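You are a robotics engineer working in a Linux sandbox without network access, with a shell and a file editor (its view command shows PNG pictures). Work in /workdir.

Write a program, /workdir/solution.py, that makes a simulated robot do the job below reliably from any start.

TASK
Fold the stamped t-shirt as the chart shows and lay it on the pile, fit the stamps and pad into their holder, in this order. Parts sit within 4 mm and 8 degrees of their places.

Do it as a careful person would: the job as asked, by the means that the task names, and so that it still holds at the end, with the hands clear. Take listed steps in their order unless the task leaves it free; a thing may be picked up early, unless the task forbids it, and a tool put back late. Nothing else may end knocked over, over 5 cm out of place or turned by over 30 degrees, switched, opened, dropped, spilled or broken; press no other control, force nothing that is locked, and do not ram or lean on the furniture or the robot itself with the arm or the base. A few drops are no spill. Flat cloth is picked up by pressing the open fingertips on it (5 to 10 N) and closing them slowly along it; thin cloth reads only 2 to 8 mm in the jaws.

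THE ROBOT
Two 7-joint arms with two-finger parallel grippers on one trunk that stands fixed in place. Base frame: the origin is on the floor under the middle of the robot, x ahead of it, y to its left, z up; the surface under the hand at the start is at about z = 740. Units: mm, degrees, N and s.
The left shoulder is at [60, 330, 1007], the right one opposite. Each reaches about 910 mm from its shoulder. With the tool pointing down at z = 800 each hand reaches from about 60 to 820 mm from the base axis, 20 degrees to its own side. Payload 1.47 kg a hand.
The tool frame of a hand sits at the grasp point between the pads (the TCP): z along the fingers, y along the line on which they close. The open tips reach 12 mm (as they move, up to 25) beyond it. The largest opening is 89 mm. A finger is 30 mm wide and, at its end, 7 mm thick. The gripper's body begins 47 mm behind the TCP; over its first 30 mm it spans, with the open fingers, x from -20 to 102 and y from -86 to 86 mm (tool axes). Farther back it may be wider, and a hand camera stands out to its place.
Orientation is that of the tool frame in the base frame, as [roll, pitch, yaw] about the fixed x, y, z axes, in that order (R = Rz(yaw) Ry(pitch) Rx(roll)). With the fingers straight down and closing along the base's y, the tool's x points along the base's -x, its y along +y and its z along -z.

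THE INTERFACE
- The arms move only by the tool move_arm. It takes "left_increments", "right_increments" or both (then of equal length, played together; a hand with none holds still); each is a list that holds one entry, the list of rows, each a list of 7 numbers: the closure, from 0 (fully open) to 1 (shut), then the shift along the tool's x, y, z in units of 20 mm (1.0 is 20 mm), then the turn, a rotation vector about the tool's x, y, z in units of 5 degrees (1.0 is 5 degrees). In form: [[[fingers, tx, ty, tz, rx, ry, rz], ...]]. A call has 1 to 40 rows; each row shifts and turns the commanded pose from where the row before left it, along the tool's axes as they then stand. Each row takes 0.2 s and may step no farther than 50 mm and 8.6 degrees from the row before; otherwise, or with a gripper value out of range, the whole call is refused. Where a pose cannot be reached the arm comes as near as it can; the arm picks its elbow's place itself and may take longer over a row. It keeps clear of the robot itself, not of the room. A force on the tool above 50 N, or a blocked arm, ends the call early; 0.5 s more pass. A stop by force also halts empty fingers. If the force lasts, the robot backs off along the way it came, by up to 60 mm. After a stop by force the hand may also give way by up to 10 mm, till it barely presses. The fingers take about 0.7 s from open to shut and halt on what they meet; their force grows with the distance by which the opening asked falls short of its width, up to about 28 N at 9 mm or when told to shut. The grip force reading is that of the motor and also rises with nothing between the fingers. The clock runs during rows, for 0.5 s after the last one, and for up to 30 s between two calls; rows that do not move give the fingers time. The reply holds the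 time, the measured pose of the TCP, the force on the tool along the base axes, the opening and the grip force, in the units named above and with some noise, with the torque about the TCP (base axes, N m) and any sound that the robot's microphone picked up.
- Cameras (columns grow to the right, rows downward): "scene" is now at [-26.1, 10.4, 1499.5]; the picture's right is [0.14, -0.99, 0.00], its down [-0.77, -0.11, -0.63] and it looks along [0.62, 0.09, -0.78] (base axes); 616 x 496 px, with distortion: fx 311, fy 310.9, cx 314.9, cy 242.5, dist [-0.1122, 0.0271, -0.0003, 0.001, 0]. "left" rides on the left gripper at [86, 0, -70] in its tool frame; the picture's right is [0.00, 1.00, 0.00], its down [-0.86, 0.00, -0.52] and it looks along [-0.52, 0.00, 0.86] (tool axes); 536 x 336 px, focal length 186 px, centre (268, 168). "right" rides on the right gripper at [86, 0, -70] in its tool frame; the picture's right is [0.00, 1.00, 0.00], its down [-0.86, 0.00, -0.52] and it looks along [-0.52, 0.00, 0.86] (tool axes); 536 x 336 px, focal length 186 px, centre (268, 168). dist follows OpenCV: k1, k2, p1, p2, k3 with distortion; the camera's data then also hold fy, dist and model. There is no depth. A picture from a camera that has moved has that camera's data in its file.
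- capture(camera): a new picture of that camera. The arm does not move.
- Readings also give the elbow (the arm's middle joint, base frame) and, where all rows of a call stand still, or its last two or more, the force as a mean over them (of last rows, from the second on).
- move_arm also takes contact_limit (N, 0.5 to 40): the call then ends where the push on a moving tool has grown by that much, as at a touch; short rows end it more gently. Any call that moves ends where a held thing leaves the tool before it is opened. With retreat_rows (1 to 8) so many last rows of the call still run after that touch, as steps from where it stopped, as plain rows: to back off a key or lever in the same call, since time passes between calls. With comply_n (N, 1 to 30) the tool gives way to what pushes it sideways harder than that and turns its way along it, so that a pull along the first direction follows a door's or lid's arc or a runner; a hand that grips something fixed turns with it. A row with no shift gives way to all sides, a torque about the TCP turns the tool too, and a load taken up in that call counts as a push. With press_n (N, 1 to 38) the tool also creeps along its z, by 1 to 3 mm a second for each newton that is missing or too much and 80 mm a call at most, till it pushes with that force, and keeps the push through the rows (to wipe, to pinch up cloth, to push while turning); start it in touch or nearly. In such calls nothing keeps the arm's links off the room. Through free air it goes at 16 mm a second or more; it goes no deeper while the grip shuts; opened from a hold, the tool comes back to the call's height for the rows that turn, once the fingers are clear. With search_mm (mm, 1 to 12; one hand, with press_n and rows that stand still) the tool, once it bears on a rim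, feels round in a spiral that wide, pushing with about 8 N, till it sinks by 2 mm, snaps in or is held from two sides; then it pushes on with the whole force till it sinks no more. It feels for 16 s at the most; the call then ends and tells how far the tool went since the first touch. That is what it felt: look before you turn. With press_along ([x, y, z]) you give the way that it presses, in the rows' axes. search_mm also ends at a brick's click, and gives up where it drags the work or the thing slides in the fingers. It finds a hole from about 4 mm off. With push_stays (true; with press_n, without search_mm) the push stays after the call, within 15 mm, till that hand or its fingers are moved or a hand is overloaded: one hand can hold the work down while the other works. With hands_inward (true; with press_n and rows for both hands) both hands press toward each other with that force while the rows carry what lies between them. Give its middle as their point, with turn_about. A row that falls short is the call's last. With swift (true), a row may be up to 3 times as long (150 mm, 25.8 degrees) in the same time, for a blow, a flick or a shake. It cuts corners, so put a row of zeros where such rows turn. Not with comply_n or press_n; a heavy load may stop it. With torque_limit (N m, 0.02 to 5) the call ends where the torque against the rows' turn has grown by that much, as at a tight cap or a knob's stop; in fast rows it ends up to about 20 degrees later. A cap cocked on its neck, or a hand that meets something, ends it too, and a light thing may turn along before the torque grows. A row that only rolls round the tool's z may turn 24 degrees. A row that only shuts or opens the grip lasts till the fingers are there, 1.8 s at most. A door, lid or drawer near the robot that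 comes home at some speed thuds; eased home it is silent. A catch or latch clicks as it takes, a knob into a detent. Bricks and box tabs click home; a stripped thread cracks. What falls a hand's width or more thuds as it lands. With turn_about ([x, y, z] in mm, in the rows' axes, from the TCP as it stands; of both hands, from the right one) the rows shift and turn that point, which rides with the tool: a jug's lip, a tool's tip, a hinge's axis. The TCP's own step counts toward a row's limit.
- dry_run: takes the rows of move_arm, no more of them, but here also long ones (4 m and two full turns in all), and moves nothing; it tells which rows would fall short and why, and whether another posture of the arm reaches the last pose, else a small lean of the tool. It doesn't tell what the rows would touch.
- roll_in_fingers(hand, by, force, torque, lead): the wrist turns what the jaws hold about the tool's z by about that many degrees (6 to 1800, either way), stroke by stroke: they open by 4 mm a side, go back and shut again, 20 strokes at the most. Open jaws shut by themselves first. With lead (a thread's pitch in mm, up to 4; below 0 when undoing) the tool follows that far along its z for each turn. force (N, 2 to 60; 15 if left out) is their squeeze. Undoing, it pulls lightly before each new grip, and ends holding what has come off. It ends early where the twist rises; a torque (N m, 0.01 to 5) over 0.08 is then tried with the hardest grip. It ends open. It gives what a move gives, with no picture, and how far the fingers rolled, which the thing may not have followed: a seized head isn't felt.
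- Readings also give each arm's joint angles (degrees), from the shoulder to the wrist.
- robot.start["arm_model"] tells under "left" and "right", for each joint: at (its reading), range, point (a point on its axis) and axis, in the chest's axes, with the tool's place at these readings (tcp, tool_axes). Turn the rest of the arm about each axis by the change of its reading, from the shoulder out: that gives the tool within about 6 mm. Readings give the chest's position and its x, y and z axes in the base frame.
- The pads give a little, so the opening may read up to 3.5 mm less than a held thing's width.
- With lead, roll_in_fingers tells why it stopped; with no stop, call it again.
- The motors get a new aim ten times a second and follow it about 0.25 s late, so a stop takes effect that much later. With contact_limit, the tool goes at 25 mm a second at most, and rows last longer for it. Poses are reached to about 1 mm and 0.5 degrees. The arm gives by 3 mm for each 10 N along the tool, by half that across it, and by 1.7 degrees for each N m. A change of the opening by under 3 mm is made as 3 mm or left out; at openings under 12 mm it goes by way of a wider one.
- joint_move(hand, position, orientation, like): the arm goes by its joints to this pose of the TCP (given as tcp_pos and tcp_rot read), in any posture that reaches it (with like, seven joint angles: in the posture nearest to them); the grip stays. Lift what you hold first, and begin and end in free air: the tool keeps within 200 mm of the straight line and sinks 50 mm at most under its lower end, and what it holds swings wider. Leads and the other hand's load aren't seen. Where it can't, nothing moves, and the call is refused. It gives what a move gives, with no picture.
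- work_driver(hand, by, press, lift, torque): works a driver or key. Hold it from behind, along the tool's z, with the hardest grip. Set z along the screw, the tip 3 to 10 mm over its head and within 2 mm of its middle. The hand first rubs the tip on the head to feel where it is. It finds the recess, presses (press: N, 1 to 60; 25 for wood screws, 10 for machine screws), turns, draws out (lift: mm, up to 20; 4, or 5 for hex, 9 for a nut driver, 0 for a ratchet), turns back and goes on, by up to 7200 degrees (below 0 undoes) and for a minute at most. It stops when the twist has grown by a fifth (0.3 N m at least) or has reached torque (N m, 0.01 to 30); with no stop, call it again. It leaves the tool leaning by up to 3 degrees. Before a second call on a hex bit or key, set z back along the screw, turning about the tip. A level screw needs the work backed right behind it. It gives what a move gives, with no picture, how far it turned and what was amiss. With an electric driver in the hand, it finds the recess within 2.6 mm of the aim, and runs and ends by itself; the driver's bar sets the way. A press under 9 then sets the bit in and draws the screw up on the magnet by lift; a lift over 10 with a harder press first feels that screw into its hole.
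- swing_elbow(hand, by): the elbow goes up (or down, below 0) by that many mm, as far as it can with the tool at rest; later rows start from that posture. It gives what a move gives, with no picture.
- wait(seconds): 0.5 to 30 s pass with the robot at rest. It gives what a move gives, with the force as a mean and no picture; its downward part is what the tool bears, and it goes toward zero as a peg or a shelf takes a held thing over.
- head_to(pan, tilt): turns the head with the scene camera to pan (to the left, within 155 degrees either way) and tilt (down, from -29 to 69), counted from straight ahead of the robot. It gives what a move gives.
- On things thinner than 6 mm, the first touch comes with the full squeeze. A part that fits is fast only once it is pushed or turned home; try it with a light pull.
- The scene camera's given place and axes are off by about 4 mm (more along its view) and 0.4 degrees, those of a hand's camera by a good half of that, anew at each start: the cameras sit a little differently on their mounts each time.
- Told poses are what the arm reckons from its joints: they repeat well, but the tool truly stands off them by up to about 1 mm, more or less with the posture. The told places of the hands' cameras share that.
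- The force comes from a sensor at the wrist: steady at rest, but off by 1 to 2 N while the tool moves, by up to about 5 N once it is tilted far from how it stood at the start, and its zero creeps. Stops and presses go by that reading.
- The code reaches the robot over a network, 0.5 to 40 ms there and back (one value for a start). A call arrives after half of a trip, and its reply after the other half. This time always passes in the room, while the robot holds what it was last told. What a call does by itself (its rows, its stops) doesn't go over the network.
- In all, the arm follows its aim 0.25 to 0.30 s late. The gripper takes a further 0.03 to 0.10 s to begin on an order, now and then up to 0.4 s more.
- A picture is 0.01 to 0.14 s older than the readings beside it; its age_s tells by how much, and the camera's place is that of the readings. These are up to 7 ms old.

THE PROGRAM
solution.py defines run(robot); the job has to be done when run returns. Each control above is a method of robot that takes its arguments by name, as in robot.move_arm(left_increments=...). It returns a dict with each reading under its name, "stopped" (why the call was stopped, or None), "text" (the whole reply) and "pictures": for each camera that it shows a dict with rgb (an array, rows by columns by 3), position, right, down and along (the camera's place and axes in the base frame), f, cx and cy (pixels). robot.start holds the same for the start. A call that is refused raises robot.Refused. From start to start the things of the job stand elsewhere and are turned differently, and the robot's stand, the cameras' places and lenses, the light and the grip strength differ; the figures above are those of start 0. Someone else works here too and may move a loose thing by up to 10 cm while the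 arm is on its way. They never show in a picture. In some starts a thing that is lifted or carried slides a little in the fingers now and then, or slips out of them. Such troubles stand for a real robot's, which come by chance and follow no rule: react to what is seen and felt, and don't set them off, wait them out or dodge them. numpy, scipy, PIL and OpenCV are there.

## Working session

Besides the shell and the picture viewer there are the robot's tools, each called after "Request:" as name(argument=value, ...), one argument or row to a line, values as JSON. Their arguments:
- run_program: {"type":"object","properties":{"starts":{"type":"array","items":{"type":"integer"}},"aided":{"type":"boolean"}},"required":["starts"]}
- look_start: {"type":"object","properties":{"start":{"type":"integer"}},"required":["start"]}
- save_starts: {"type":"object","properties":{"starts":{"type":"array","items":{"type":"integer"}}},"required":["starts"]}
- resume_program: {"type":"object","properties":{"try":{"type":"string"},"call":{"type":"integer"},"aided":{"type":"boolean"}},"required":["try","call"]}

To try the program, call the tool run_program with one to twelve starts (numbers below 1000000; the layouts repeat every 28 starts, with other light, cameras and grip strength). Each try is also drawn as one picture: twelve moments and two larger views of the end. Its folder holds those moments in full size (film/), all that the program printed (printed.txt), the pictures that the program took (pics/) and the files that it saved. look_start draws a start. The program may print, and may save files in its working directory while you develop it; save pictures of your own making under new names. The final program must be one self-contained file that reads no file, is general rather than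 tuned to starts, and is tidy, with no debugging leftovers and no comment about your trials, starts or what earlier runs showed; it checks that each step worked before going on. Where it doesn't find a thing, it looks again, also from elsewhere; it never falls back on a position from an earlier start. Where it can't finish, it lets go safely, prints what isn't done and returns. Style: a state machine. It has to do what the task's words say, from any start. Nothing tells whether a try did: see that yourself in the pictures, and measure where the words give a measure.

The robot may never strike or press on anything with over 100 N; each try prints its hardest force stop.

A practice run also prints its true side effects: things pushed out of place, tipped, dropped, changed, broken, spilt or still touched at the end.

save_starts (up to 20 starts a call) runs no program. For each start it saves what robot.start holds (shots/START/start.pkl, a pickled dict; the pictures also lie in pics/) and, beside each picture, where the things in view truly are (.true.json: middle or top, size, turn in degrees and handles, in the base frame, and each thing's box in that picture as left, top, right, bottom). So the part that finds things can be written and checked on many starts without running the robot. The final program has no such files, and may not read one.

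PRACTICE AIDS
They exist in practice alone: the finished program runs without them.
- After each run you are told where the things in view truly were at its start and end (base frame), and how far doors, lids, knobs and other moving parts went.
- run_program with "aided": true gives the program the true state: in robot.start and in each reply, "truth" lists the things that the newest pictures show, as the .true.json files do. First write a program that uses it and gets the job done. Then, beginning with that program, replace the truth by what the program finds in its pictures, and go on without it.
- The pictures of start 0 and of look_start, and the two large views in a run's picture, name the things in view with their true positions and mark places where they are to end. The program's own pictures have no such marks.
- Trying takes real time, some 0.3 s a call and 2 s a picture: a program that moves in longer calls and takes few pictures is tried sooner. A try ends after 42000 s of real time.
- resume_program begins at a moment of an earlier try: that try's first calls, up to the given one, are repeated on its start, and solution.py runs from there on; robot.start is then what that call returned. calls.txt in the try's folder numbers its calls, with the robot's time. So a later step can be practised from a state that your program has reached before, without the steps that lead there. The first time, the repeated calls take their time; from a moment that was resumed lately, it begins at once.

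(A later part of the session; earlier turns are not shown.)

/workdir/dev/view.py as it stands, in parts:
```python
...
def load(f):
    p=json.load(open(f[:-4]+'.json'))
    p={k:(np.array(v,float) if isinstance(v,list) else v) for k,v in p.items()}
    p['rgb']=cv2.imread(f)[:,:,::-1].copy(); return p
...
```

```bash
cd /workdir; cat src/i_job.py; cat dev/log.py dev/x2.py; cat build.sh
```

```text
# ---------------------------------------------------------------- the job

class State(Enum):
    SURVEY = 'find the things of the job'
    CLEAR = 'clear the work zone'
    OPEN_OUT = 'open the shirt out'
    FLATTEN = 'spread the shirt face down'
    FOLD_SIDES = 'fold the sides and sleeves in'
    FOLD_HEM = 'fold the hem up to the collar'
    FETCH_PILE = 'draw the pile up'
    STACK = 'lay the shirt on the pile'
    INSPECT = 'check the shirt on the pile'
    RETURN_PILE = 'put the pile back'
    RETURN_HOLDER = 'put the holder back'
    FIT = 'fit the stamps and the pad'
    FEEL = 'check that stamps and pad sit in their wells'
    DONE = 'nothing'


# How often a state may be entered, and where to go on from it after that.
LIMITS = {
    State.SURVEY: (3, State.DONE),
    State.CLEAR: (18, State.RETURN_HOLDER),
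    State.OPEN_OUT: (4, State.RETURN_HOLDER),
    State.FLATTEN: (8, State.RETURN_HOLDER),
    State.FOLD_SIDES: (10, State.RETURN_HOLDER),
    State.FOLD_HEM: (4, State.RETURN_HOLDER),
    State.FETCH_PILE: (6, State.RETURN_PILE),
    State.STACK: (3, State.RETURN_PILE),
    State.INSPECT: (4, State.RETURN_PILE),
    State.RETURN_PILE: (14, State.RETURN_HOLDER),
    State.RETURN_HOLDER: (8, State.FIT),
    State.FIT: (24, State.DONE),
    State.FEEL: (4, State.DONE),
}


class Job:
    """The state machine. Each state looks first, does one step if one is needed and names the next state."""

    def __init__(self, robot):
        self.arms = Arms(robot)
        self.eyes = Eyes(self.arms)
        self.scene = Scene(self.arms, self.eyes)
        self.carrier = Carrier(self.arms, self.eyes, self.scene)
        self.slider = Slider(self.arms, self.scene)
        self.folder = Folder(self.arms, self.eyes, self.scene)
        self.visits = dict.fromkeys(State, 0)
        self.undone = []
        self.tries = dict.fromkeys((HOLDER, *PARTS), 0)

    def run(self, state=State.SURVEY):
        while state is not State.DONE:
            self.visits[state] += 1
            limit, following = LIMITS[state]
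            if self.visits[state] > limit:
                self.undone.append(state.value)
                state = following
                continue
            try:
                self.arms.rest(*(hand for hand in HANDS if self.arms.askew(hand) > 80))
                state = getattr(self, state.name.lower())()
            except Trouble as trouble:
                print(f'Trying to {state.value}: {trouble}')
                with contextlib.suppress(Trouble):
                    self.arms.let_go()
        with contextlib.suppress(Trouble):
            self.arms.rest(*HANDS)
        print('Not done: ' + ', '.join(self.undone) if self.undone else 'Done.')

    def survey(self):
        self.scene.survey()
        return State.CLEAR

    def next_of(self, things):
        """The thing that was tried least often, so that one that fails does not hold up the others."""
        item = min(things, key=lambda item: self.tries[item.shape])
        self.tries[item.shape] += 1
        return item

    def clear(self):
        scene = self.scene
        scene.find_lost()
        things = [item for item in (scene.holder, *scene.parts.values()) if scene.in_zone(item.outline).any()]
        if not things:
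            return State.OPEN_OUT
        self.carrier.set_aside(self.next_of(things), ROOM.grown(scene.in_zone(ROOM.xy), 8))
        return State.CLEAR

    def open_out(self):
        self.folder.hem = None
        self.folder.open_out()
        return State.FLATTEN

    def flatten(self):
        folder = self.folder
        cloth = folder.look()
        laid = folder.find_hem(cloth)
        if not folder.hem:
            return State.OPEN_OUT
        if laid and folder.lies_flat(cloth, slack=10 + 9 * self.visits[State.FLATTEN]):
            folder.hem = cloth.centred(folder.hem, np.linspace(folder.hidden + 40, 220, 8))
            return State.FOLD_SIDES
        folder.flatten(cloth)
        return State.FLATTEN

    def fold_sides(self):
        folder = self.folder
        cloth = folder.look()
        if folder.uncovered(cloth, 120) > 2500:
            return State.FLATTEN
        if any(step(cloth, hand) for step in (folder.fold_side, folder.tuck_in) for hand in HANDS):
            return State.FOLD_SIDES
        return State.FOLD_HEM

    def fold_hem(self):
        return State.FETCH_PILE if self.folder.fold_hem(self.folder.look()) else State.FOLD_HEM

    def fetch_pile(self):
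        scene = self.scene
        station = Frame(np.array([max(scene.table.front + 115, 440), self.folder.packet.origin[1] - 215]), 180)
        if scene.sight_pile().frame.near(station, 35, 12):
            return State.STACK
        self.slider.draw(station)
        return State.FETCH_PILE

    def stack(self):
        folder = self.folder
        folder.packet, size = folder.look_closely(folder.packet.origin, 20, 175).packet(folder.packet)
        if np.abs(size - [PILE_LENGTH, PILE_WIDTH]).max() > 55:
            raise Trouble('the folded shirt is not of the size of the pile')
        folder.stack(size[0])
        return State.INSPECT

    def inspect(self):
        if not self.scene.sight_stack():
            self.undone.append('lay the shirt square on the pile')
        return State.RETURN_PILE

    def return_pile(self):
        scene = self.scene
        if PILE not in scene.homes:
            return State.RETURN_HOLDER
        pile, home = scene.sight_pile().frame, scene.homes[PILE].frame
        if scene.cover and (stroke := self.slider.next_stroke(home)):
            self.slider.shove(*stroke)
        elif not scene.cover and not pile.near(home, 22, 14):
            self.slider.draw(home)
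        else:
            return State.RETURN_HOLDER
        return State.RETURN_PILE

    def return_holder(self):
        self.scene.find_lost()
        holder = self.scene.holder
        if holder.frame.near(self.scene.home(holder).frame, 15, 8):
            return State.FIT
        self.carrier.bring(holder, self.scene.home(holder))
        return State.RETURN_HOLDER

    def fit(self):
        scene = self.scene
        scene.find_lost()
        scene.check_wells()
        loose = [item for shape, item in scene.parts.items() if shape not in scene.fitted]
        if not loose:
            return State.FEEL
        item = self.next_of(loose)
        if item.foot > TABLE and self.carrier.feel_seat(item):
            scene.fitted.add(item.shape)
        elif item.shape in scene.parts:
            self.carrier.bring(scene.parts[item.shape], scene.well(item.shape))
        return State.FIT

    def feel(self):
        scene = self.scene
        scene.fitted = {shape for shape in PARTS if self.carrier.feel_seat(scene.well(shape))}
        return State.DONE if len(scene.fitted) == len(PARTS) else State.FIT


def run(robot):
    Job(robot).run()


import sys, time, json, pickle, traceback, copy, base64, zlib
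T0 = time.time()
def LOG(*a):
    with open('log.txt', 'a') as f: print(*a, file=f)
def r0(x): return np.round(np.asarray(x, float)).astype(int).tolist()
class Spy:
    def __init__(s, robot): s.r = robot; s.start = robot.start; s.Refused = robot.Refused; s.n = 0; s.t = robot.start['t']; s.keep(robot.start)
    def keep(s, r):
        if r.get('truth'):
            with open('truth.jsonl', 'a') as f: f.write(json.dumps({'n': s.n, 'things': r['truth']}) + '\n')
    def __getattr__(s, k):
        def call(**kw):
            s.n += 1; f = sys._getframe(1); who = []
            while f and len(who) < 4:
                if f.f_code.co_name not in ('call', 'follow', 'move', 'run', '<module>', 'look', 'wrapped') and f.f_globals is globals(): who.append(f.f_code.co_name)
                f = f.f_back
            who = '<'.join(who)
            try: r = getattr(s.r, k)(**kw)
            except s.Refused as e:
                LOG(s.n, who, k, 'REFUSED', e); raise
            if k == 'dry_run':
                LOG(s.n, who, 'DRY', r['text'][:300].replace('\n', ' ')); return r
            s.keep(r)
            if k == 'capture':
                t = [x for x in r.get('truth') or [] if 'own_corners' in x]
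                LOG(s.n, who, 'PIC', kw['camera'], *([r0(t[0]['own_corners']), 'neck', r0(t[0]['neck']), 'top', t[0]['top_z']] if t and 'neck' in t[0] else []))
            else:
                s.t = r['t']; hands = [h for h in HANDS if h + '_increments' in kw or kw.get('hand') == h]
                LOG(s.n, who, k if k != 'move_arm' else len(kw[hands[0] + '_increments'][0]), f"t{r['t']:.0f} R{time.time() - T0:.0f}",
                    *[f"{h[0]}{r0(r[h + '_tcp_pos'])} j{r0(r[h + '_joint angles'])[2::2]} o{r[h + '_opening']} F{r0(r[h + '_contact_force'])}" for h in hands], 'STOP ' + str(r['stopped'])[:90] if r['stopped'] else '')
                if 'short' in r['text'] or 'reach' in r['text'] or 'near as' in r['text']: LOG('  ..', [l[:300] for l in r['text'].split('\n') if 'short' in l or 'reach' in l or 'near as' in l])
            return r
        return call
def snapshot(job):
    sights = [(z, w, [((v.camera, {k: x for k, x in v.picture.items() if k != 'rgb'}), p) for v, p in vs]) for z, w, vs in job.eyes.sightings]
    item = lambda i: i and (i.shape.name, i.frame.origin, i.frame.angle, i.foot)
    fr = lambda f: f and (f.origin, f.angle)
    sc = job.scene; t = sc.table
    return dict(mounts=job.eyes.mounts, colours=job.eyes.colours, sights=sights, heights=[((v.camera, {k: x for k, x in v.picture.items() if k != 'rgb'}), z) for v, z in job.eyes.heights],
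                table=t and (t.front, t.left, t.right, fr(t.chart), t.chart_width, np.packbits(t.spare)), lane=sc.lane, heap=sc.heap,
                holder=item(sc.holder), pile=item(sc.pile), parts=[item(i) for i in sc.parts.values()], fitted=[s.name for s in sc.fitted],
                homes=[item(i) for i in sc.homes.values()], hem=fr(job.folder.hem), packet=fr(job.folder.packet), cover=sc.cover,
                asked=job.arms.asked, resting=job.arms.resting, job={k: v for k, v in vars(job).items() if isinstance(v, (bool, int, float, list))})
def restore(job, d):
    shapes = {s.name: s for s in (*PARTS, HOLDER, PILE)}
    item = lambda i: i and Item(shapes[i[0]], Frame(i[1], i[2]), i[3])
    fr = lambda f: f and Frame(*f)
    e, sc = job.eyes, job.scene; e.mounts, e.colours = d['mounts'], d['colours']; e.heights = [(View(c, p, e.mounts[c]), z) for (c, p), z in d.get('heights', [])]
    e.sightings = [(z, w, [(View(c, p, e.mounts[c]), px) for (c, p), px in vs]) for z, w, vs in d['sights']]
    t = d['table']; sc.table = Table(t[0], t[1], t[2], fr(t[3]), t[4], np.unpackbits(t[5])[:ROOM.shape[0] * ROOM.shape[1]].reshape(ROOM.shape) > 0)
    sc.lane, sc.heap, sc.holder, sc.pile = d['lane'], d['heap'], item(d['holder']), item(d['pile'])
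    sc.parts = {i.shape: i for i in map(item, d['parts'])}; sc.fitted = {shapes[n] for n in d['fitted']}; sc.homes = {i.shape: i for i in map(item, d['homes'])}
    job.folder.hem, job.folder.packet, sc.cover = fr(d['hem']), fr(d['packet']), d.get('cover')
    vars(job).update(d['job']); job.arms.asked = d['asked']; job.arms.resting = d['resting']; job.arms.clearance = sc.table.chart_gap
def watched(job, spy):
    def wrapper(state, step):
        def wrapped():
            LOG('==', state.name, 'call', spy.n, 't', round(spy.t)); pickle.dump((state.name, snapshot(job)), open(f'state_{spy.n}.pkl', 'wb'))
            if state.name in STOP or time.time() - T0 > CAP or job.visits[state] > MOST.get(state.name, 99): finish(job); raise Enough
            try: return step()
            except Trouble as e:
                LOG('!! TROUBLE', e); raise
        return wrapped
    for state in LIMITS: setattr(job, state.name.lower(), wrapper(state, getattr(job, state.name.lower())))
def traced(cls, name, show):
    f = getattr(cls, name)
    def wrapped(*a, **k):
        r = f(*a, **k)
        try: LOG('  ..', name, show(r, *a))
        except Exception as e: LOG('  ..', name, 'log error', e)
        return r
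    setattr(cls, name, wrapped)
FR = lambda f: f and f'({f.origin[0]:.1f},{f.origin[1]:.1f},{f.angle:.1f})'
IT = lambda i: i and i.shape.name.split()[0] + FR(i.frame)
traced(Carrier, 'sight', lambda r, *a: IT(r))
traced(Carrier, 'plan', lambda r, s, i, g, p: r and (IT(i), IT(r[1]), r[0].hand, r[0].closing, r[0].lean))
traced(Scene, 'name_part', lambda r, *a: IT(r))
traced(Carrier, 'lower', lambda r, *a: round(r, 1))
traced(Scene, 'sight_pile', lambda r, *a: IT(r))
traced(Scene, 'survey', lambda r, s: (r0([s.table.front, s.table.left, s.table.room_for_shirt(s.lane) - s.table.front, s.lane]), IT(s.holder), IT(s.pile), [IT(i) for i in s.parts.values()]))
traced(Cloth, 'hem', lambda r, *a: FR(r))
traced(Cloth, 'packet', lambda r, *a: (FR(r[0]), r0(r[1])))
traced(Cloth, 'tips', lambda r, *a: [(r0(t.point), round(bearing(t.way)), round(float(t.bulk), 2)) for t in r])
traced(Cloth, 'centred', lambda r, *a: FR(r))
traced(Slider, 'shove', lambda r, s, p, f: ([(x.hand, x.side, x.flip, x.lean) for x in p.values()], FR(f[0]), FR(f[-1])))
traced(Carrier, 'feel_seat', lambda r, s, i: (i.shape.name, bool(r), round(s.scene.parts[i.shape].foot, 1)))
RESUME = None; STOP = (); CAP = 7000; MOST = {}
class Enough(Exception): pass
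def finish(job): pass
def prepare(job): pass
def run(robot):
    spy = Spy(robot)
    if RESUME:
        name, d = pickle.loads(zlib.decompress(base64.b64decode(RESUME[min(RESUME, key=lambda t: abs(t - robot.start['t']))])))
        spy.start = dict(robot.start); spy.start.update(robot.wait(seconds=0.5)); spy.start['pictures'] = {}; spy.n = 1
    job = Job(spy); prepare(job); watched(job, spy)
    try:
        if RESUME: restore(job, d); job.run(State[name])
        else: job.run()
    except Enough: pass
    except Exception:
        LOG(traceback.format_exc()); print(traceback.format_exc()[-500:])
    LOG('== END t', spy.t, 'real', round(time.time() - T0))
_find_print = find_print
def find_print(view, guess):
    r = _find_print(view, guess)
    LOG('  .. find_print', r and (guess.local(r.origin).round(1), round(wrap(r.angle - guess.angle), 1))); return r

CAP = 11500; MOST = {'FLATTEN': 5, 'OPEN_OUT': 4, 'FOLD_SIDES': 6, 'FOLD_HEM': 3, 'STACK': 2, 'RETURN_PILE': 9, 'FIT': 14, 'CLEAR': 12}
def finish(job):
    job.scene.overview(job.scene.lane - 100)
#!/bin/sh
# build.sh [dbg file]: joins src/ into solution.py (a dbg file is appended for practice runs)
cd /workdir; cat src/[a-z]_*.py $1 > solution.py; python3 -m py_compile solution.py && wc -l solution.py
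```

```bash
cd /workdir; cat src/a_head.py src/f_scene.py
```

```text
"""Fold the stamped t-shirt onto its pile, then fit the stamps and the ink pad into their holder.

The shirt needs both hands, so it is folded in a work zone that both arms reach. Whatever stands
in that zone is set aside first. The pile is drawn up to the folded shirt and pushed back with it.
Units are mm, degrees and N, in the base frame.
"""
import contextlib
import heapq
import itertools
import math
from dataclasses import dataclass, field, replace
from enum import Enum
from functools import cached_property

import cv2
import numpy as np
from scipy import ndimage, optimize
from scipy.spatial.transform import Rotation

TABLE = 740.0
LEFT, RIGHT = HANDS = ('left', 'right')
SIDE = {LEFT: 1, RIGHT: -1}
OTHER = {LEFT: RIGHT, RIGHT: LEFT}


class Trouble(Exception):
    """A step did not work."""


# ---------------------------------------------------------------- plane geometry

def heading(angle):
    return np.array([math.cos(math.radians(angle)), math.sin(math.radians(angle))])


def bearing(vector):
    return math.degrees(math.atan2(vector[1], vector[0]))


def length(vector):
    return float(np.linalg.norm(vector))


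def unit(vector):
    return np.asarray(vector, float) / max(length(vector), 1e-9)


def wrap(angle, period=360.0):
    return (angle + period / 2) % period - period / 2


def raised(xy, z):
    """Points of the plane, put at height z."""
    xy = np.asarray(xy, float)
    return np.concatenate([xy, np.broadcast_to(z, xy.shape[:-1])[..., None]], axis=-1)


@dataclass(frozen=True)
class Frame:
    """A place on the table: u runs along its angle, v to the left of that."""
    origin: np.ndarray
    angle: float = 0.0

    @property
    def u(self):
        return heading(self.angle)

    @property
    def v(self):
        return heading(self.angle + 90)

    def at(self, local):
        return self.origin + np.asarray(local, float) @ np.array([self.u, self.v])

    def local(self, xy):
        return (np.asarray(xy, float) - self.origin) @ np.array([self.u, self.v]).T

    def shifted(self, local, turn=0.0):
        return Frame(self.at(local), self.angle + turn)

    def near(self, other, distance, turn):
        return length(self.origin - other.origin) < distance and abs(wrap(self.angle - other.angle)) < turn


def rectangle(along, across):
    return np.array([[1, -1], [1, 1], [-1, 1], [-1, -1]]) * [along / 2, across / 2]


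def regular(sides, flats):
    radius = flats / 2 / math.cos(math.pi / sides)
    return np.array([radius * heading(360 * (k + 0.5) / sides) for k in range(sides)])


def edge_samples(outline, spacing):
    """Points along a counter-clockwise outline, with their outward normals."""
    points, normals = [], []
    for start, end in zip(outline, np.roll(outline, -1, axis=0)):
        count = max(1, round(length(end - start) / spacing))
        points += [start + (end - start) * (k + 0.5) / count for k in range(count)]
        normals += [heading(bearing(end - start) - 90)] * count
    return np.array(points), np.array(normals)


def gap_to(outline, points):
    """The least distance of these points from a polygon; below 0 inside it."""
    polygon = np.float32(outline)
    return min(-cv2.pointPolygonTest(polygon, (float(x), float(y)), True) for x, y in points)


# ---------------------------------------------------------------- the things of the job

@dataclass(frozen=True, eq=False)
class Shape:
    """An upright prism. A grip is (angle of the closing line, width, middle)."""
    name: str
    outline: np.ndarray
    height: float
    period: int
    grips: tuple = ()
    well: tuple = ()


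def grips_across(*widths):
    """Grips through the middle, on evenly spaced pairs of faces."""
    return tuple((180 * k / len(widths), width, (0, 0)) for k, width in enumerate(widths))


SQUARE = Shape('square stamp', rectangle(37, 37), 28, 90, grips_across(37, 37), (0.5, 31.0))
ROUND = Shape('round stamp', regular(36, 40), 28, 60, grips_across(40, 40, 40), (-58.0, 31.0))
HEXAGON = Shape('hexagon stamp', regular(6, 39), 28, 60, grips_across(39, 39, 39), (-58.0, -28.7))
OBLONG = Shape('oblong stamp', rectangle(28, 50), 28, 180, grips_across(28, 50), (0.3, -27.5))
PAD = Shape('ink pad', rectangle(48, 70), 22, 180, grips_across(48, 70), (56.5, -0.6))
PARTS = (SQUARE, ROUND, HEXAGON, OBLONG, PAD)
HOLDER = Shape('holder', rectangle(180, 124), 17, 360, ((90, 73.5, (0.5, -25.2)),))
WELL_DEPTH = 9.0
WELL_PLAY = 1.0
PILE_LENGTH, PILE_WIDTH, STACK_HEIGHT = 224.0, 186.0, 62.0
PILE = Shape('pile', rectangle(PILE_LENGTH, PILE_WIDTH), 40, 360)
PRINT_MARKS = np.array([(u, v) for u in (0, -87) for v in (-66, -22, 22, 66)] + [(-45, v) for v in (-44, 0, 44)])
PLAIN_MARKS = np.array([(u, v) for u in (40, 70) for v in (-66, -22, 22, 66)])
HEM_WIDTH, SHIRT_LENGTH = 310.0, 430.0
CHART_HEIGHT, CHART_SLOPE = 265.0, 0.36


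@dataclass(eq=False)
class Item:
    """A rigid thing and where it stands."""
    shape: Shape
    frame: Frame
    foot: float = TABLE

    @property
    def top(self):
        return raised(self.frame.origin, self.foot + self.shape.height)

    @property
    def outline(self):
        return self.frame.at(self.shape.outline)


# ---------------------------------------------------------------- where everything is

ZONE_HALF = 275.0


class Scene:
    """Finds the things of the job and keeps track of them."""

    def __init__(self, arms, eyes):
        self.arms, self.eyes = arms, eyes
        self.table = self.lane = self.heap = self.holder = self.pile = self.cover = None
        self.parts, self.fitted, self.homes = {}, set(), {}
        self.clues = {}

    # -- looking

    def overview(self, y):
        self.arms.rest(*HANDS)
        return self.eyes.look_toward(np.array([500.0, y]))

    def close_view(self, target, distance, roll=None, hand=None):
        """A picture from the nearer hand, with its wrist rolled about as given or as it is."""
        hand = hand or min(HANDS, key=lambda hand: length(target - SHOULDER[hand]))
        roll = roll or np.clip(twist(hand, self.arms.pose(hand)), 90, 270)
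        for farther, turn in itertools.product((0, 60, 160), (0, -30, 30, -60, 60, -90, 90)):
            pose = looking(hand, target, distance + farther, azimuth(hand, target) + roll + turn)
            if self.table.allows(hand, pose):
                self.arms.rest(OTHER[hand])
                self.arms.travel({hand: pose})
                return self.eyes.look(hand)
        raise Trouble('a place could not be looked at')

    def table_grid(self, cell):
        front, left = self.table.front, self.table.left
        return Grid((front - 80, left - TABLE_WIDTH), (front + 640, left + 460), cell)

    # -- the first survey

    def survey(self):
        for y in (-80, -300, 100):
            view = self.overview(y)
            self.table = find_table(view)
            if self.table:
                self.arms.clearance = self.table.chart_gap
                self.arms.resting[RIGHT][1] = max(self.table.left - TABLE_WIDTH + 165, -730)
                view = self.overview(y)
                self.table = find_table(view) or self.table
                self.holder = find_holder(view, self.table_grid(4.0))
            if self.holder:
                break
        else:
            raise Trouble('the table with the chart and the holder was not found')
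        self.survey_pile(view)
        self.holder = self.true_camera(self.holder, view)
        self.lane = self.best_lane()
        self.heap = self.shirt(self.eyes.renewed(view), TABLE + 10).outline[::4]
        self.find_parts(self.eyes.renewed(view))

    def best_lane(self):
        """The y along which the shirt is spread: clear of the pile, and farther left where that gives it more room."""
        table = self.table
        least = max(-60 if 280 < table.front < 375 else 0, self.pile.outline[:, 1].max() + ZONE_HALF + 10)
        return min(np.minimum(least + np.arange(0, 70, 10), table.left - 235),
                   key=lambda lane: lane + 4 * max(table.front + SHIRT_LENGTH - table.room_for_shirt(lane), 0))

    def survey_pile(self, overview):
        from_head = rough = find_pile(overview, self.table_grid(4.0))
        for y in (self.table.left - 1080, self.table.left - 880):
            spot = np.array([self.table.front + 230, y])
            rough = rough or find_pile(self.close_view(raised(spot, TABLE), 430, 180), Grid.around(spot, 330, 3.0))
        if not rough:
            raise Trouble('the pile was not found')
        sightings = [(overview, from_head)] if from_head else []
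        for roll in (90, 270):
            view = self.close_view(rough.top, 330, roll, RIGHT)
            rough = find_pile(view, Grid.around(rough.frame.origin, 200, 2.0))
            if not rough:
                raise Trouble('the pile was lost from sight')
            sightings.append((view, rough))
        agreeing = [(view, seen) for view, seen in sightings if length(seen.top - rough.top) < 30]
        self.pile = self.eyes.calibrate(agreeing, 0.5)

    def true_camera(self, item, overview=None, hand=None):
        """Looks at a thing from two opposite sides, which shows how the hand's camera sits on its mount."""
        sightings = [(overview, item)] if overview else []
        for roll in (270, 90):
            view = self.close_view(item.top, 245 if item.shape is HOLDER else 175, roll, hand)
            item, score = fit(view, item, 22, 4)
            if score < 0.3:
                raise Trouble(f'the {item.shape.name} was lost from sight')
            sightings.append((view, item))
        for view, item in sightings[-2:]:
            self.eyes.gauge(view, item)
        return self.eyes.calibrate(sightings, 1.5)

    # -- finding what is missing

    def lose(self, shape, xy):
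        """Notes that the holder or a part is not where it should be, and where to look for it first."""
        self.clues[shape] = xy
        self.parts.pop(shape, None)
        self.fitted.discard(shape)

    def find_lost(self):
        if HOLDER in self.clues:
            self.find_holder()
        if len(self.parts) < len(PARTS):
            self.find_parts()

    def find_holder(self):
        clue = self.clues[HOLDER]
        rough = (find_holder(self.close_view(raised(clue, TABLE), 380), Grid.around(clue, 250, 3.0), self.fitted)
                 or find_holder(self.overview(clue[1]), self.table_grid(4.0), self.fitted))
        if not rough:
            raise Trouble('the holder was not found')
        self.clues[HOLDER] = rough.frame.origin
        self.sight_holder(rough)
        del self.clues[HOLDER]

    def small_things(self, overview):
        """Where something small stands on the table, on the holder's side of the pile."""
        grid = self.table_grid(3.0)
        top = TopView(overview, grid, TABLE + 14)
        ahead, aside = np.moveaxis(self.table.chart.local(grid.xy), -1, 0)
        inside = (grid.depth(grid.fill(self.table.outline)) > 12) & (grid.xy[..., 1] > self.home(self.pile).top[1] + 150)
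        inside &= (ahead < -20) | (np.abs(aside) > self.table.chart_width / 2 + 30)
        things = inside & top.seen & ~top.green & ~grid.grown(top.cloth & ~top.wood, 6)
        things &= ~grid.fill(overview.silhouette(self.holder, top.z), 10)
        things &= ~grid.grown(grid.depth(things) > 42, 55)
        return sorted(spots_of(grid, things, 8), key=lambda spot: length(spot - self.holder.frame.origin))

    def labels_about(self, xy):
        return labels_near(self.close_view(raised(xy, TABLE + 26), 280), xy, TABLE, 200)

    def likely_spots(self, overview):
        """Places to look for parts: near where they were lost, where the head sees something, then everywhere."""
        for shape in [shape for shape in PARTS if shape in self.clues]:
            yield from self.labels_about(self.clues.pop(shape))
        yield from self.small_things(overview or self.overview(self.holder.top[1]))
        yield from self.labels_about(self.holder.frame.origin)
        for y, ahead in itertools.product((150, 420, 690, -150), (90, 260, 420)):
            with contextlib.suppress(Trouble):
                yield from self.labels_about(np.array([self.table.front + ahead, self.table.left - y]))

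    def find_parts(self, overview=None):
        for spot in self.likely_spots(overview):
            if self.unknown(spot):
                view = self.close_view(raised(spot, TABLE + 26), 170)
                for label in labels_near(view, spot, TABLE, 45)[:1]:
                    item = self.unknown(label) and self.name_part(view, label)
                    from_head, score = fit(overview, item, 8, 0) if item and overview else (None, 0)
                    if score > 0.3:
                        self.eyes.calibrate([(overview, from_head), (view, item)], 0.6)
            if len(self.parts) == len(PARTS):
                break

    def unknown(self, xy):
        return all(length(xy - item.frame.origin) > 22 for item in self.parts.values())

    def name_part(self, view, label):
        """Tells which part bears a label and notes it; None if it is no part."""
        on_holder, foot = view.carry_to(label, TABLE + 26, self.holder.top[2] + 22), TABLE
        if gap_to(self.holder.outline, [on_holder]) < 0:
            label, foot = on_holder, self.holder.top[2] - 4
        fits = identify(view, label, [shape for shape in PARTS if shape not in self.fitted], foot)
        item, score = max(fits, key=lambda result: result[1] + 0.02 * (result[0].shape not in self.parts))
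        return self.update(item) if is_part(item, score) else None

    # -- keeping track

    def sight_holder(self, guess):
        view = self.close_view(guess.top, 245)
        holder, score = fit(view, guess, 18, 6, self.fitted)
        if score < 0.3:
            self.lose(HOLDER, guess.frame.origin)
            raise Trouble('the holder is not where it was')
        self.update(holder)
        return view

    def check_wells(self):
        """Finds the holder anew and checks that the fitted parts are still in their wells."""
        view = self.sight_holder(self.holder)
        labels = labels_near(view, self.holder.frame.origin, self.holder.top[2] - WELL_DEPTH, 110)
        for shape in list(self.fitted):
            place = self.well(shape).frame.origin
            if all(length(label - place) > 18 for label in labels):
                self.lose(shape, place)
                raise Trouble(f'the {shape.name} is not in its well')

    def sight_pile(self):
        """Finds the pile near its last place, by its print or by that of the shirt that lies on it."""
        view = self.close_view(self.pile.top, 340, hand=RIGHT)
        grid = Grid.around(self.pile.frame.origin, 240, 2.0)
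        seen = find_pile(view, grid, STACK_HEIGHT if self.cover else PILE.height)
        if seen:
            self.pile = replace(seen, frame=seen.frame.shifted(*self.cover)) if self.cover else seen
        elif self.cover:
            raise Trouble('the pile is not where it was')
        else:
            self.survey_pile(self.overview(self.pile.top[1]))
        return self.pile

    def sight_stack(self):
        """Notes where the pile lies under the shirt's print. Tells whether the shirt lies square on the pile."""
        pile, grid = self.pile.frame, Grid.around(self.pile.frame.origin, 200, 2.0)
        view = self.close_view(self.pile.top, 340, hand=RIGHT)
        seen = find_pile(view, grid, STACK_HEIGHT)
        if not seen:
            raise Trouble('the print does not show on the pile')
        self.cover = (seen.frame.local(pile.origin), pile.angle - seen.frame.angle)
        shirt = Cloth(view, grid, TABLE + STACK_HEIGHT, np.True_)
        return seen.frame.near(pile, 50, 12) and shirt.outside(self.pile.outline, 15) < 300

    def home(self, item):
        """Where the holder or the pile stood before the robot moved it."""
        return self.homes.get(item.shape, item)

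    def well(self, shape):
        """A part as it sits in its well."""
        return Item(shape, self.holder.frame.shifted(shape.well), self.holder.top[2] - WELL_DEPTH)

    def update(self, item):
        if item.shape is HOLDER:
            self.holder = item
            self.parts.update({shape: self.well(shape) for shape in self.fitted})
        else:
            self.parts = {shape: other for shape, other in self.parts.items()
                          if shape in self.fitted or length(other.frame.origin - item.frame.origin) > 22}
            self.parts[item.shape] = item
        return item

    def obstacles(self, item):
        """The outlines of the rigid things that the fingers must miss when they hold this one."""
        others = [other.outline for other in self.parts.values() if other.shape is not item.shape]
        return others + ([self.holder.outline] if item.shape is not HOLDER and item.foot == TABLE else [])

    def relief(self, item):
        """How high the things stand that a carried thing has to pass over, on the room's grid."""
        known = ROOM.fill(self.table.outline, 70) | self.table.spare
        things = [(other.outline, other.top[2] - TABLE + 5) for other in (self.holder, *self.parts.values())
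                  if other.shape is not item.shape]
        things += [(outline, 75) for outline in (self.pile.outline, self.heap) if outline is not None]
        return np.max([45 * ~known] + [height * ROOM.fill(outline, 10) for outline, height in things], axis=0)

    def in_zone(self, xy):
        return (xy[..., 1] < self.lane + ZONE_HALF) & (xy[..., 0] < self.table.front + 500)

    def shirt(self, view, z, grid=None):
        """The shirt on the table, apart from the pile."""
        grid = grid or self.table_grid(2.5)
        pile = grid.fill(view.silhouette(self.pile, z), 16)
        return Cloth(view, grid, z, self.table.bare(grid) & ~pile)
```

```bash
cd /workdir; cat src/b_arms.py; ls shots | head -40; python3 - <<'E'
import json,glob
f=sorted(glob.glob('shots/*/pics/*scene*.true.json'))[0]
d=json.load(open(f))
for t in (d if isinstance(d,list) else d.get('things',d)):
    print(json.dumps(t)[:700])
E
```

```text
# ---------------------------------------------------------------- the arms

SHOULDER = {hand: np.array([60.0, 330.0 * SIDE[hand], 1007.0]) for hand in HANDS}
REST_JOINTS = [-73.0, -10.0, 0.0, 138.0, 0.0, 52.0]
WRIST_BACK, WRIST_ASIDE, WRIST_REACH = 247.0, 76.0, 634.0
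FULL_OPENING = 88.7
TIP = 24.0
CAMERA = np.array([86.0, 0.0, -70.0 - TIP])
BODY = np.array([*itertools.product((-15, 15), (-30, 30), (0,)), *itertools.product((-20, 102), (-86, 86), (-71,)),
                 *itertools.product((115,), (-45, 45), (-94,)), *itertools.product((-45, 45), (-45, 45), (-130, -250))])


def tips_short(opening):
    """How far the fingertips draw back from their shut place at this opening."""
    swing = math.asin(max(opening / 2 - 8.9, 0) / 55)
    return max(TIP - (55 * math.cos(swing) - 30.0), 0.0)


@dataclass(frozen=True)
class Pose:
    """A hand, told by its shut fingertips.

    At yaw 0 the fingers close along y and the camera is on the robot's side. The lean is a level
    vector: the way in which the fingers point, and by how many degrees. An opening of None stays.
    """
    point: np.ndarray
    yaw: float
    lean: np.ndarray = field(default_factory=lambda: np.zeros(2))
    opening: float = None

    @cached_property
    def axes(self):
        leaning = Rotation.from_rotvec([self.lean[1], -self.lean[0], 0], degrees=True)
        return (leaning * Rotation.from_euler('yz', [180, self.yaw], degrees=True)).as_matrix()

    @property
    def tcp(self):
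        return self.point - TIP * self.axes[:, 2]

    def at(self, local):
        return self.point + np.asarray(local, float) @ self.axes.T

    def moved(self, shift, **changes):
        return replace(self, point=self.point + np.asarray(shift, float), **changes)

    def lifted(self, by, **changes):
        return self.moved([0, 0, by], **changes)

    def toward(self, goal, share):
        return Pose(self.point + (goal.point - self.point) * share, self.yaw + (goal.yaw - self.yaw) * share,
                    self.lean + (goal.lean - self.lean) * share, goal.opening)


def azimuth(hand, point):
    return bearing(point[:2] - SHOULDER[hand][:2])


def span(hand, point):
    """How far a place lies from a shoulder, as seen from above."""
    return length(point[:2] - SHOULDER[hand][:2])


def twist(hand, pose):
    """The roll of the wrist; its stops are near 0 and 360, with the camera toward the shoulder."""
    return (pose.yaw - azimuth(hand, pose.point)) % 360


def in_reach(hand, pose):
    along = pose.axes[:, 2]
    wrist = pose.tcp - WRIST_BACK * along - SHOULDER[hand]
    return length(wrist - WRIST_ASIDE * unit(wrist - (wrist @ along) * along)) < WRIST_REACH


def cramped(hand, pose):
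    """Whether the wrist would come too near its shoulder."""
    return span(hand, pose.at((0, 0, -230))) < 210


def stretched(hand, pose, way=None):
    """The pose, leaning as far as it needs to be in reach: along the arm, or else along the given way."""
    way = heading(azimuth(hand, pose.point)) if way is None else way
    way = -way if span(hand, pose.point) < 400 and cramped(hand, pose) else way
    for angle in range(0, 60, 2):
        leaning = replace(pose, lean=pose.lean + angle * way)
        if in_reach(hand, leaning) and (angle > 22 or not cramped(hand, leaning)):
            break
    return leaning


def squarely(hand, pose):
    """The pose, leaning as far as its reach needs, but only so that both fingertips stay level."""
    way = heading(pose.yaw)
    return stretched(hand, pose, way if way @ heading(azimuth(hand, pose.point)) > 0 else -way)


def on_corner(pose):
    """The pose, raised as far as its lean brings a corner of the fingertips down."""
    return pose.lifted(15 * abs(pose.axes[2, 0]))


def looking(hand, target, distance, yaw):
    """The pose in which the hand's camera has a target in the part of its picture that the fingers leave free."""
    pose = Pose(target, yaw, opening=FULL_OPENING)
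    for _ in range(4):
        point = target - pose.axes @ (CAMERA + distance * unit([-0.27, 0, 1]))
        pose = stretched(hand, Pose(point, yaw, opening=FULL_OPENING))
    return pose


class Arms:
    """Moves the hands through poses and keeps the newest readings."""

    def __init__(self, robot):
        self.robot = robot
        self.readings = robot.start
        self.asked = {hand: self.opening(hand) for hand in HANDS}
        self.resting = {LEFT: np.array([170.0, 730.0, 880.0]), RIGHT: np.array([170.0, -630.0, 880.0])}
        self.clearance = lambda points: math.inf

    def call(self, control, **arguments):
        try:
            self.readings = getattr(self.robot, control)(**arguments)
        except self.robot.Refused as refusal:
            self.readings = self.robot.wait(seconds=0.5)
            raise Trouble(f'{control} was refused: {refusal}') from refusal
        return self.readings['stopped']

    def opening(self, hand):
        return self.readings[hand + '_opening']

    def pose(self, hand):
        axes = Rotation.from_euler('xyz', self.readings[hand + '_tcp_rot'], degrees=True).as_matrix()
        point = np.array(self.readings[hand + '_tcp_pos']) + TIP * axes[:, 2]
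        lean = unit(axes[:2, 2]) * math.degrees(math.acos(min(1.0, -axes[2, 2])))
        upright = Pose(point, 0, lean).axes.T @ axes
        yaw = -bearing(upright[:2, 0])
        rolled = azimuth(hand, point) + 180 + SIDE[hand] * self.readings[hand + '_joint angles'][6]
        return Pose(point, rolled + wrap(yaw - rolled), lean, self.asked[hand])

    def next_pose(self, hand, last, goal, free):
        """The goal, leaning into reach and away from the chart.

        A free hand turns the long way round to avoid the wrist's stops; any other stays at the stop.
        """
        facing, slack = azimuth(hand, goal.point), 2 if free else 100
        rolls = [roll for roll in twist(hand, goal) + np.array([-360, 0, 360]) if -slack < roll < 360 + slack]
        roll = np.clip(min(rolls, key=lambda roll: abs(facing + roll - last.yaw)), 6, 354)
        pose = stretched(hand, replace(goal, yaw=facing + roll,
                                       opening=last.opening if goal.opening is None else goal.opening))
        while self.clearance(pose.at(BODY[4:])) < 4 and pose.lean[0] < 34:
            pose = replace(pose, lean=pose.lean + [2, 0])
        return pose

    @staticmethod
    def rows(poses):
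        rows = []
        for before, after in zip(poses, poses[1:]):
            axes = before.axes
            shift = axes.T @ (after.tcp - before.tcp) / 20
            turn = Rotation.from_matrix(axes.T @ after.axes).as_rotvec(degrees=True) / 5
            closure = np.clip(1 - after.opening / FULL_OPENING, 0, 1)
            rows.append([float(value) for value in (closure, *shift, *turn)])
        return rows

    @staticmethod
    def between(hand, last, goal, share, curved):
        """A pose on the straight way, or on a curve round the shoulder."""
        pose = last.toward(goal, share)
        if not curved:
            return pose
        radius, angle = np.dot([1 - share, share], [(span(hand, end.point), azimuth(hand, end.point)) for end in (last, goal)])
        return replace(pose, point=raised(SHOULDER[hand][:2] + radius * heading(angle), pose.point[2]))

    def follow(self, ways, step=45.0, turn=8.0, curved=False, **options):
        """Takes each hand through its poses, both in step. Tells why it stopped, or None."""
        paths = {hand: [self.pose(hand)] for hand in ways}
        for index in range(max(len(way) for way in ways.values())):
            legs = {hand: (path[-1], self.next_pose(hand, path[-1], ways[hand][:index + 1][-1], curved))
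                    for hand, path in paths.items()}
            count = max(math.ceil(max(length(goal.point - last.point) / step, 0.5,
                                      (abs(goal.yaw - last.yaw) + length(goal.lean - last.lean)) / turn))
                        for last, goal in legs.values())
            for hand, (last, goal) in legs.items():
                paths[hand] += [self.between(hand, last, goal, (k + 1) / count, curved) for k in range(count)]
        size = 40 if options.keys() & {'press_n', 'swift'} else 16
        for first in range(0, max(len(path) for path in paths.values()) - 1, size):
            parts = {hand: path[first:first + size + 1] for hand, path in paths.items()}
            self.asked.update({hand: part[-1].opening for hand, part in parts.items()})
            stopped = self.call('move_arm', **options,
                                **{hand + '_increments': [self.rows(part)] for hand, part in parts.items()})
            if stopped:
                return stopped
        for hand, path in paths.items():
            if 'press_n' not in options and length(self.pose(hand).point - path[-1].point) > 25:
                return f'the {hand} hand fell short'
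        return None

    def move(self, ways, **options):
        stopped = self.follow(ways, **options)
        if stopped:
            raise Trouble(stopped)

    def way_to(self, hand, goal, height):
        """Poses that lead to a goal at a safe height, drawn in toward the robot as far as the chart needs."""
        start, end = (pose.lifted(max(height - pose.point[2], 0)) for pose in (self.pose(hand), goal))
        end = self.next_pose(hand, start, end, True)
        for back in (0, 60, 130, 220):
            drawn_in = [pose.moved([-np.clip(pose.point[0] - 250, 0, back), 0, 0]) for pose in (start, end) if back]
            way = [start, *drawn_in, end]
            if all(self.clearance(self.between(hand, last, following, share, True).at(BODY)) > 0
                   for last, following in zip(way, way[1:]) for share in np.linspace(0.1, 0.9, 9)):
                break
        return way + [goal]

    def travel(self, goals, height=TABLE + 110):
        """Brings empty hands briskly to their goals."""
        self.move({hand: self.way_to(hand, goal, height) for hand, goal in goals.items()},
                  step=70, turn=18, curved=True, swift=True)

    def askew(self, hand):
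        """How far the arm's links have rolled out of their upright plane."""
        return np.abs(self.readings[hand + '_joint angles'])[[2, 4]].max()

    def rest(self, *hands):
        """Takes hands out of the way and out of the head's view, and sets their elbows upright.

        A hand that stands under the other arm first comes out sideways.
        """
        goals, (near, far) = {}, sorted(HANDS, key=lambda hand: self.pose(hand).point[0])
        ahead, aside, _ = self.pose(far).point - self.pose(near).point
        if near in hands and ahead > 150 and abs(aside) < 150:
            self.follow({near: [self.pose(near).moved([0, 130 * SIDE[near], 0])]})
        for hand in hands:
            now, point = self.pose(hand), self.resting[hand]
            if length(now.point - point) > 20:
                goals[hand] = Pose(point, azimuth(hand, point) + np.clip(now.yaw - azimuth(hand, now.point), 60, 300))
        if goals:
            self.travel(goals)
        for hand in hands:
            if self.askew(hand) > 25:
                with contextlib.suppress(Trouble):
                    self.call('joint_move', hand=hand, position=self.readings[hand + '_tcp_pos'],
                              orientation=self.readings[hand + '_tcp_rot'],
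                              like=REST_JOINTS + [float(SIDE[hand] * (twist(hand, self.pose(hand)) - 180))])

    def lift_off(self, hand, height):
        """Raises an empty hand. A first call may end where the fingers part from something soft."""
        way = {hand: [self.pose(hand).lifted(height)]}
        if self.follow(way, step=16):
            self.move(way, step=16)

    def touch_down(self, hand, depth, force):
        """Lowers the hand until it meets something; tells whether it did."""
        return bool(self.follow({hand: [self.pose(hand).lifted(-depth)]}, step=4, contact_limit=force))

    def grip(self, hand, opening):
        self.move({hand: [replace(self.pose(hand), opening=opening)]})

    def let_go(self):
        """Sets down what the hands hold, opens them and takes them clear of the table and of the other arm."""
        for hand in HANDS:
            if self.asked[hand] == 0 and self.opening(hand) > 15:
                self.touch_down(hand, self.pose(hand).point[2] - TABLE, 4)
            if self.asked[hand] == 0:
                opening = np.clip(self.opening(hand) + 16, 44, FULL_OPENING)
                self.follow({hand: [replace(self.pose(hand), opening=opening)]})
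        self.follow({hand: [self.pose(hand).lifted(max(TABLE + 110 - self.pose(hand).point[2], 0))] for hand in HANDS},
                    step=20)
        self.follow({hand: [replace(self.pose(hand), opening=60)] * 3 for hand in HANDS})
        for hand in HANDS:
            ahead = 100 if self.pose(hand).point[2] > TABLE + 75 else 0
            if span(OTHER[hand], self.pose(hand).point) < 330:
                self.follow({hand: [self.pose(hand).moved([ahead, 100 * SIDE[hand], 0])]})


0
1
10
102
11
12
13
130
14
15
158
16
17
18
186
19
2
20
21
214
22
23
24
242
25
26
27
270
298
3
326
4
46
5
6
7
74
8
9
{"name": "stamped t-shirt", "centre": [640.0, -99.0, 766.0], "corners": [[538.0, -41.0, 745.0], [562.0, -163.0, 771.0], [718.0, -209.0, 747.0], [696.0, 1.0, 748.0]], "top_z": 813.0, "own_corners": [[656.0, -109.0, 741.0], [634.0, -46.0, 741.0], [620.0, -6.0, 745.0], [689.0, -185.0, 741.0]], "lies_open": 0.24, "neck": [663.0, 13.0, 741.0], "box": [333, 211, 413, 259]}
{"name": "stamp holder", "centre": [731.0, 253.0, 748.0], "size": [180.0, 124.0, 17.0], "yaw": -22.0, "tilt": 0, "foot_top_z": [740.0, 757.0], "box": [245, 181, 304, 229]}
{"name": "round fabric stamp", "centre": [444.0, 209.0, 754.0], "size": [40.0, 40.0, 28.0], "yaw": 49.0, "tilt": 0, "foot_top_z": [740.0, 768.0], "box": [261, 264, 276, 281]}
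{"name": "square fabric stamp", "centre": [378.0, 183.0, 754.0], "size": [37.0, 37.0, 28.0], "yaw": -101.0, "tilt": 0, "foot_top_z": [740.0, 768.0], "box": [263, 284, 282, 304]}
{"name": "hexagon fabric stamp", "centre": [569.0, 125.0, 754.0], "size": [39.0, 45.0, 28.0], "yaw": 145.0, "tilt": 0, "foot_top_z": [740.0, 768.0], "box": [297, 234, 311, 250]}
{"name": "oblong fabric stamp", "centre": [471.0, 77.0, 754.0], "size": [28.0, 50.0, 28.0], "yaw": 151.0, "tilt": 0, "foot_top_z": [740.0, 768.0], "box": [306, 260, 325, 280]}
{"name": "fabric ink pad", "centre": [424.0, 300.0, 751.0], "size": [48.0, 70.0, 22.0], "yaw": -80.0, "tilt": 0, "foot_top_z": [740.0, 762.0], "box": [226, 263, 246, 288]}
```

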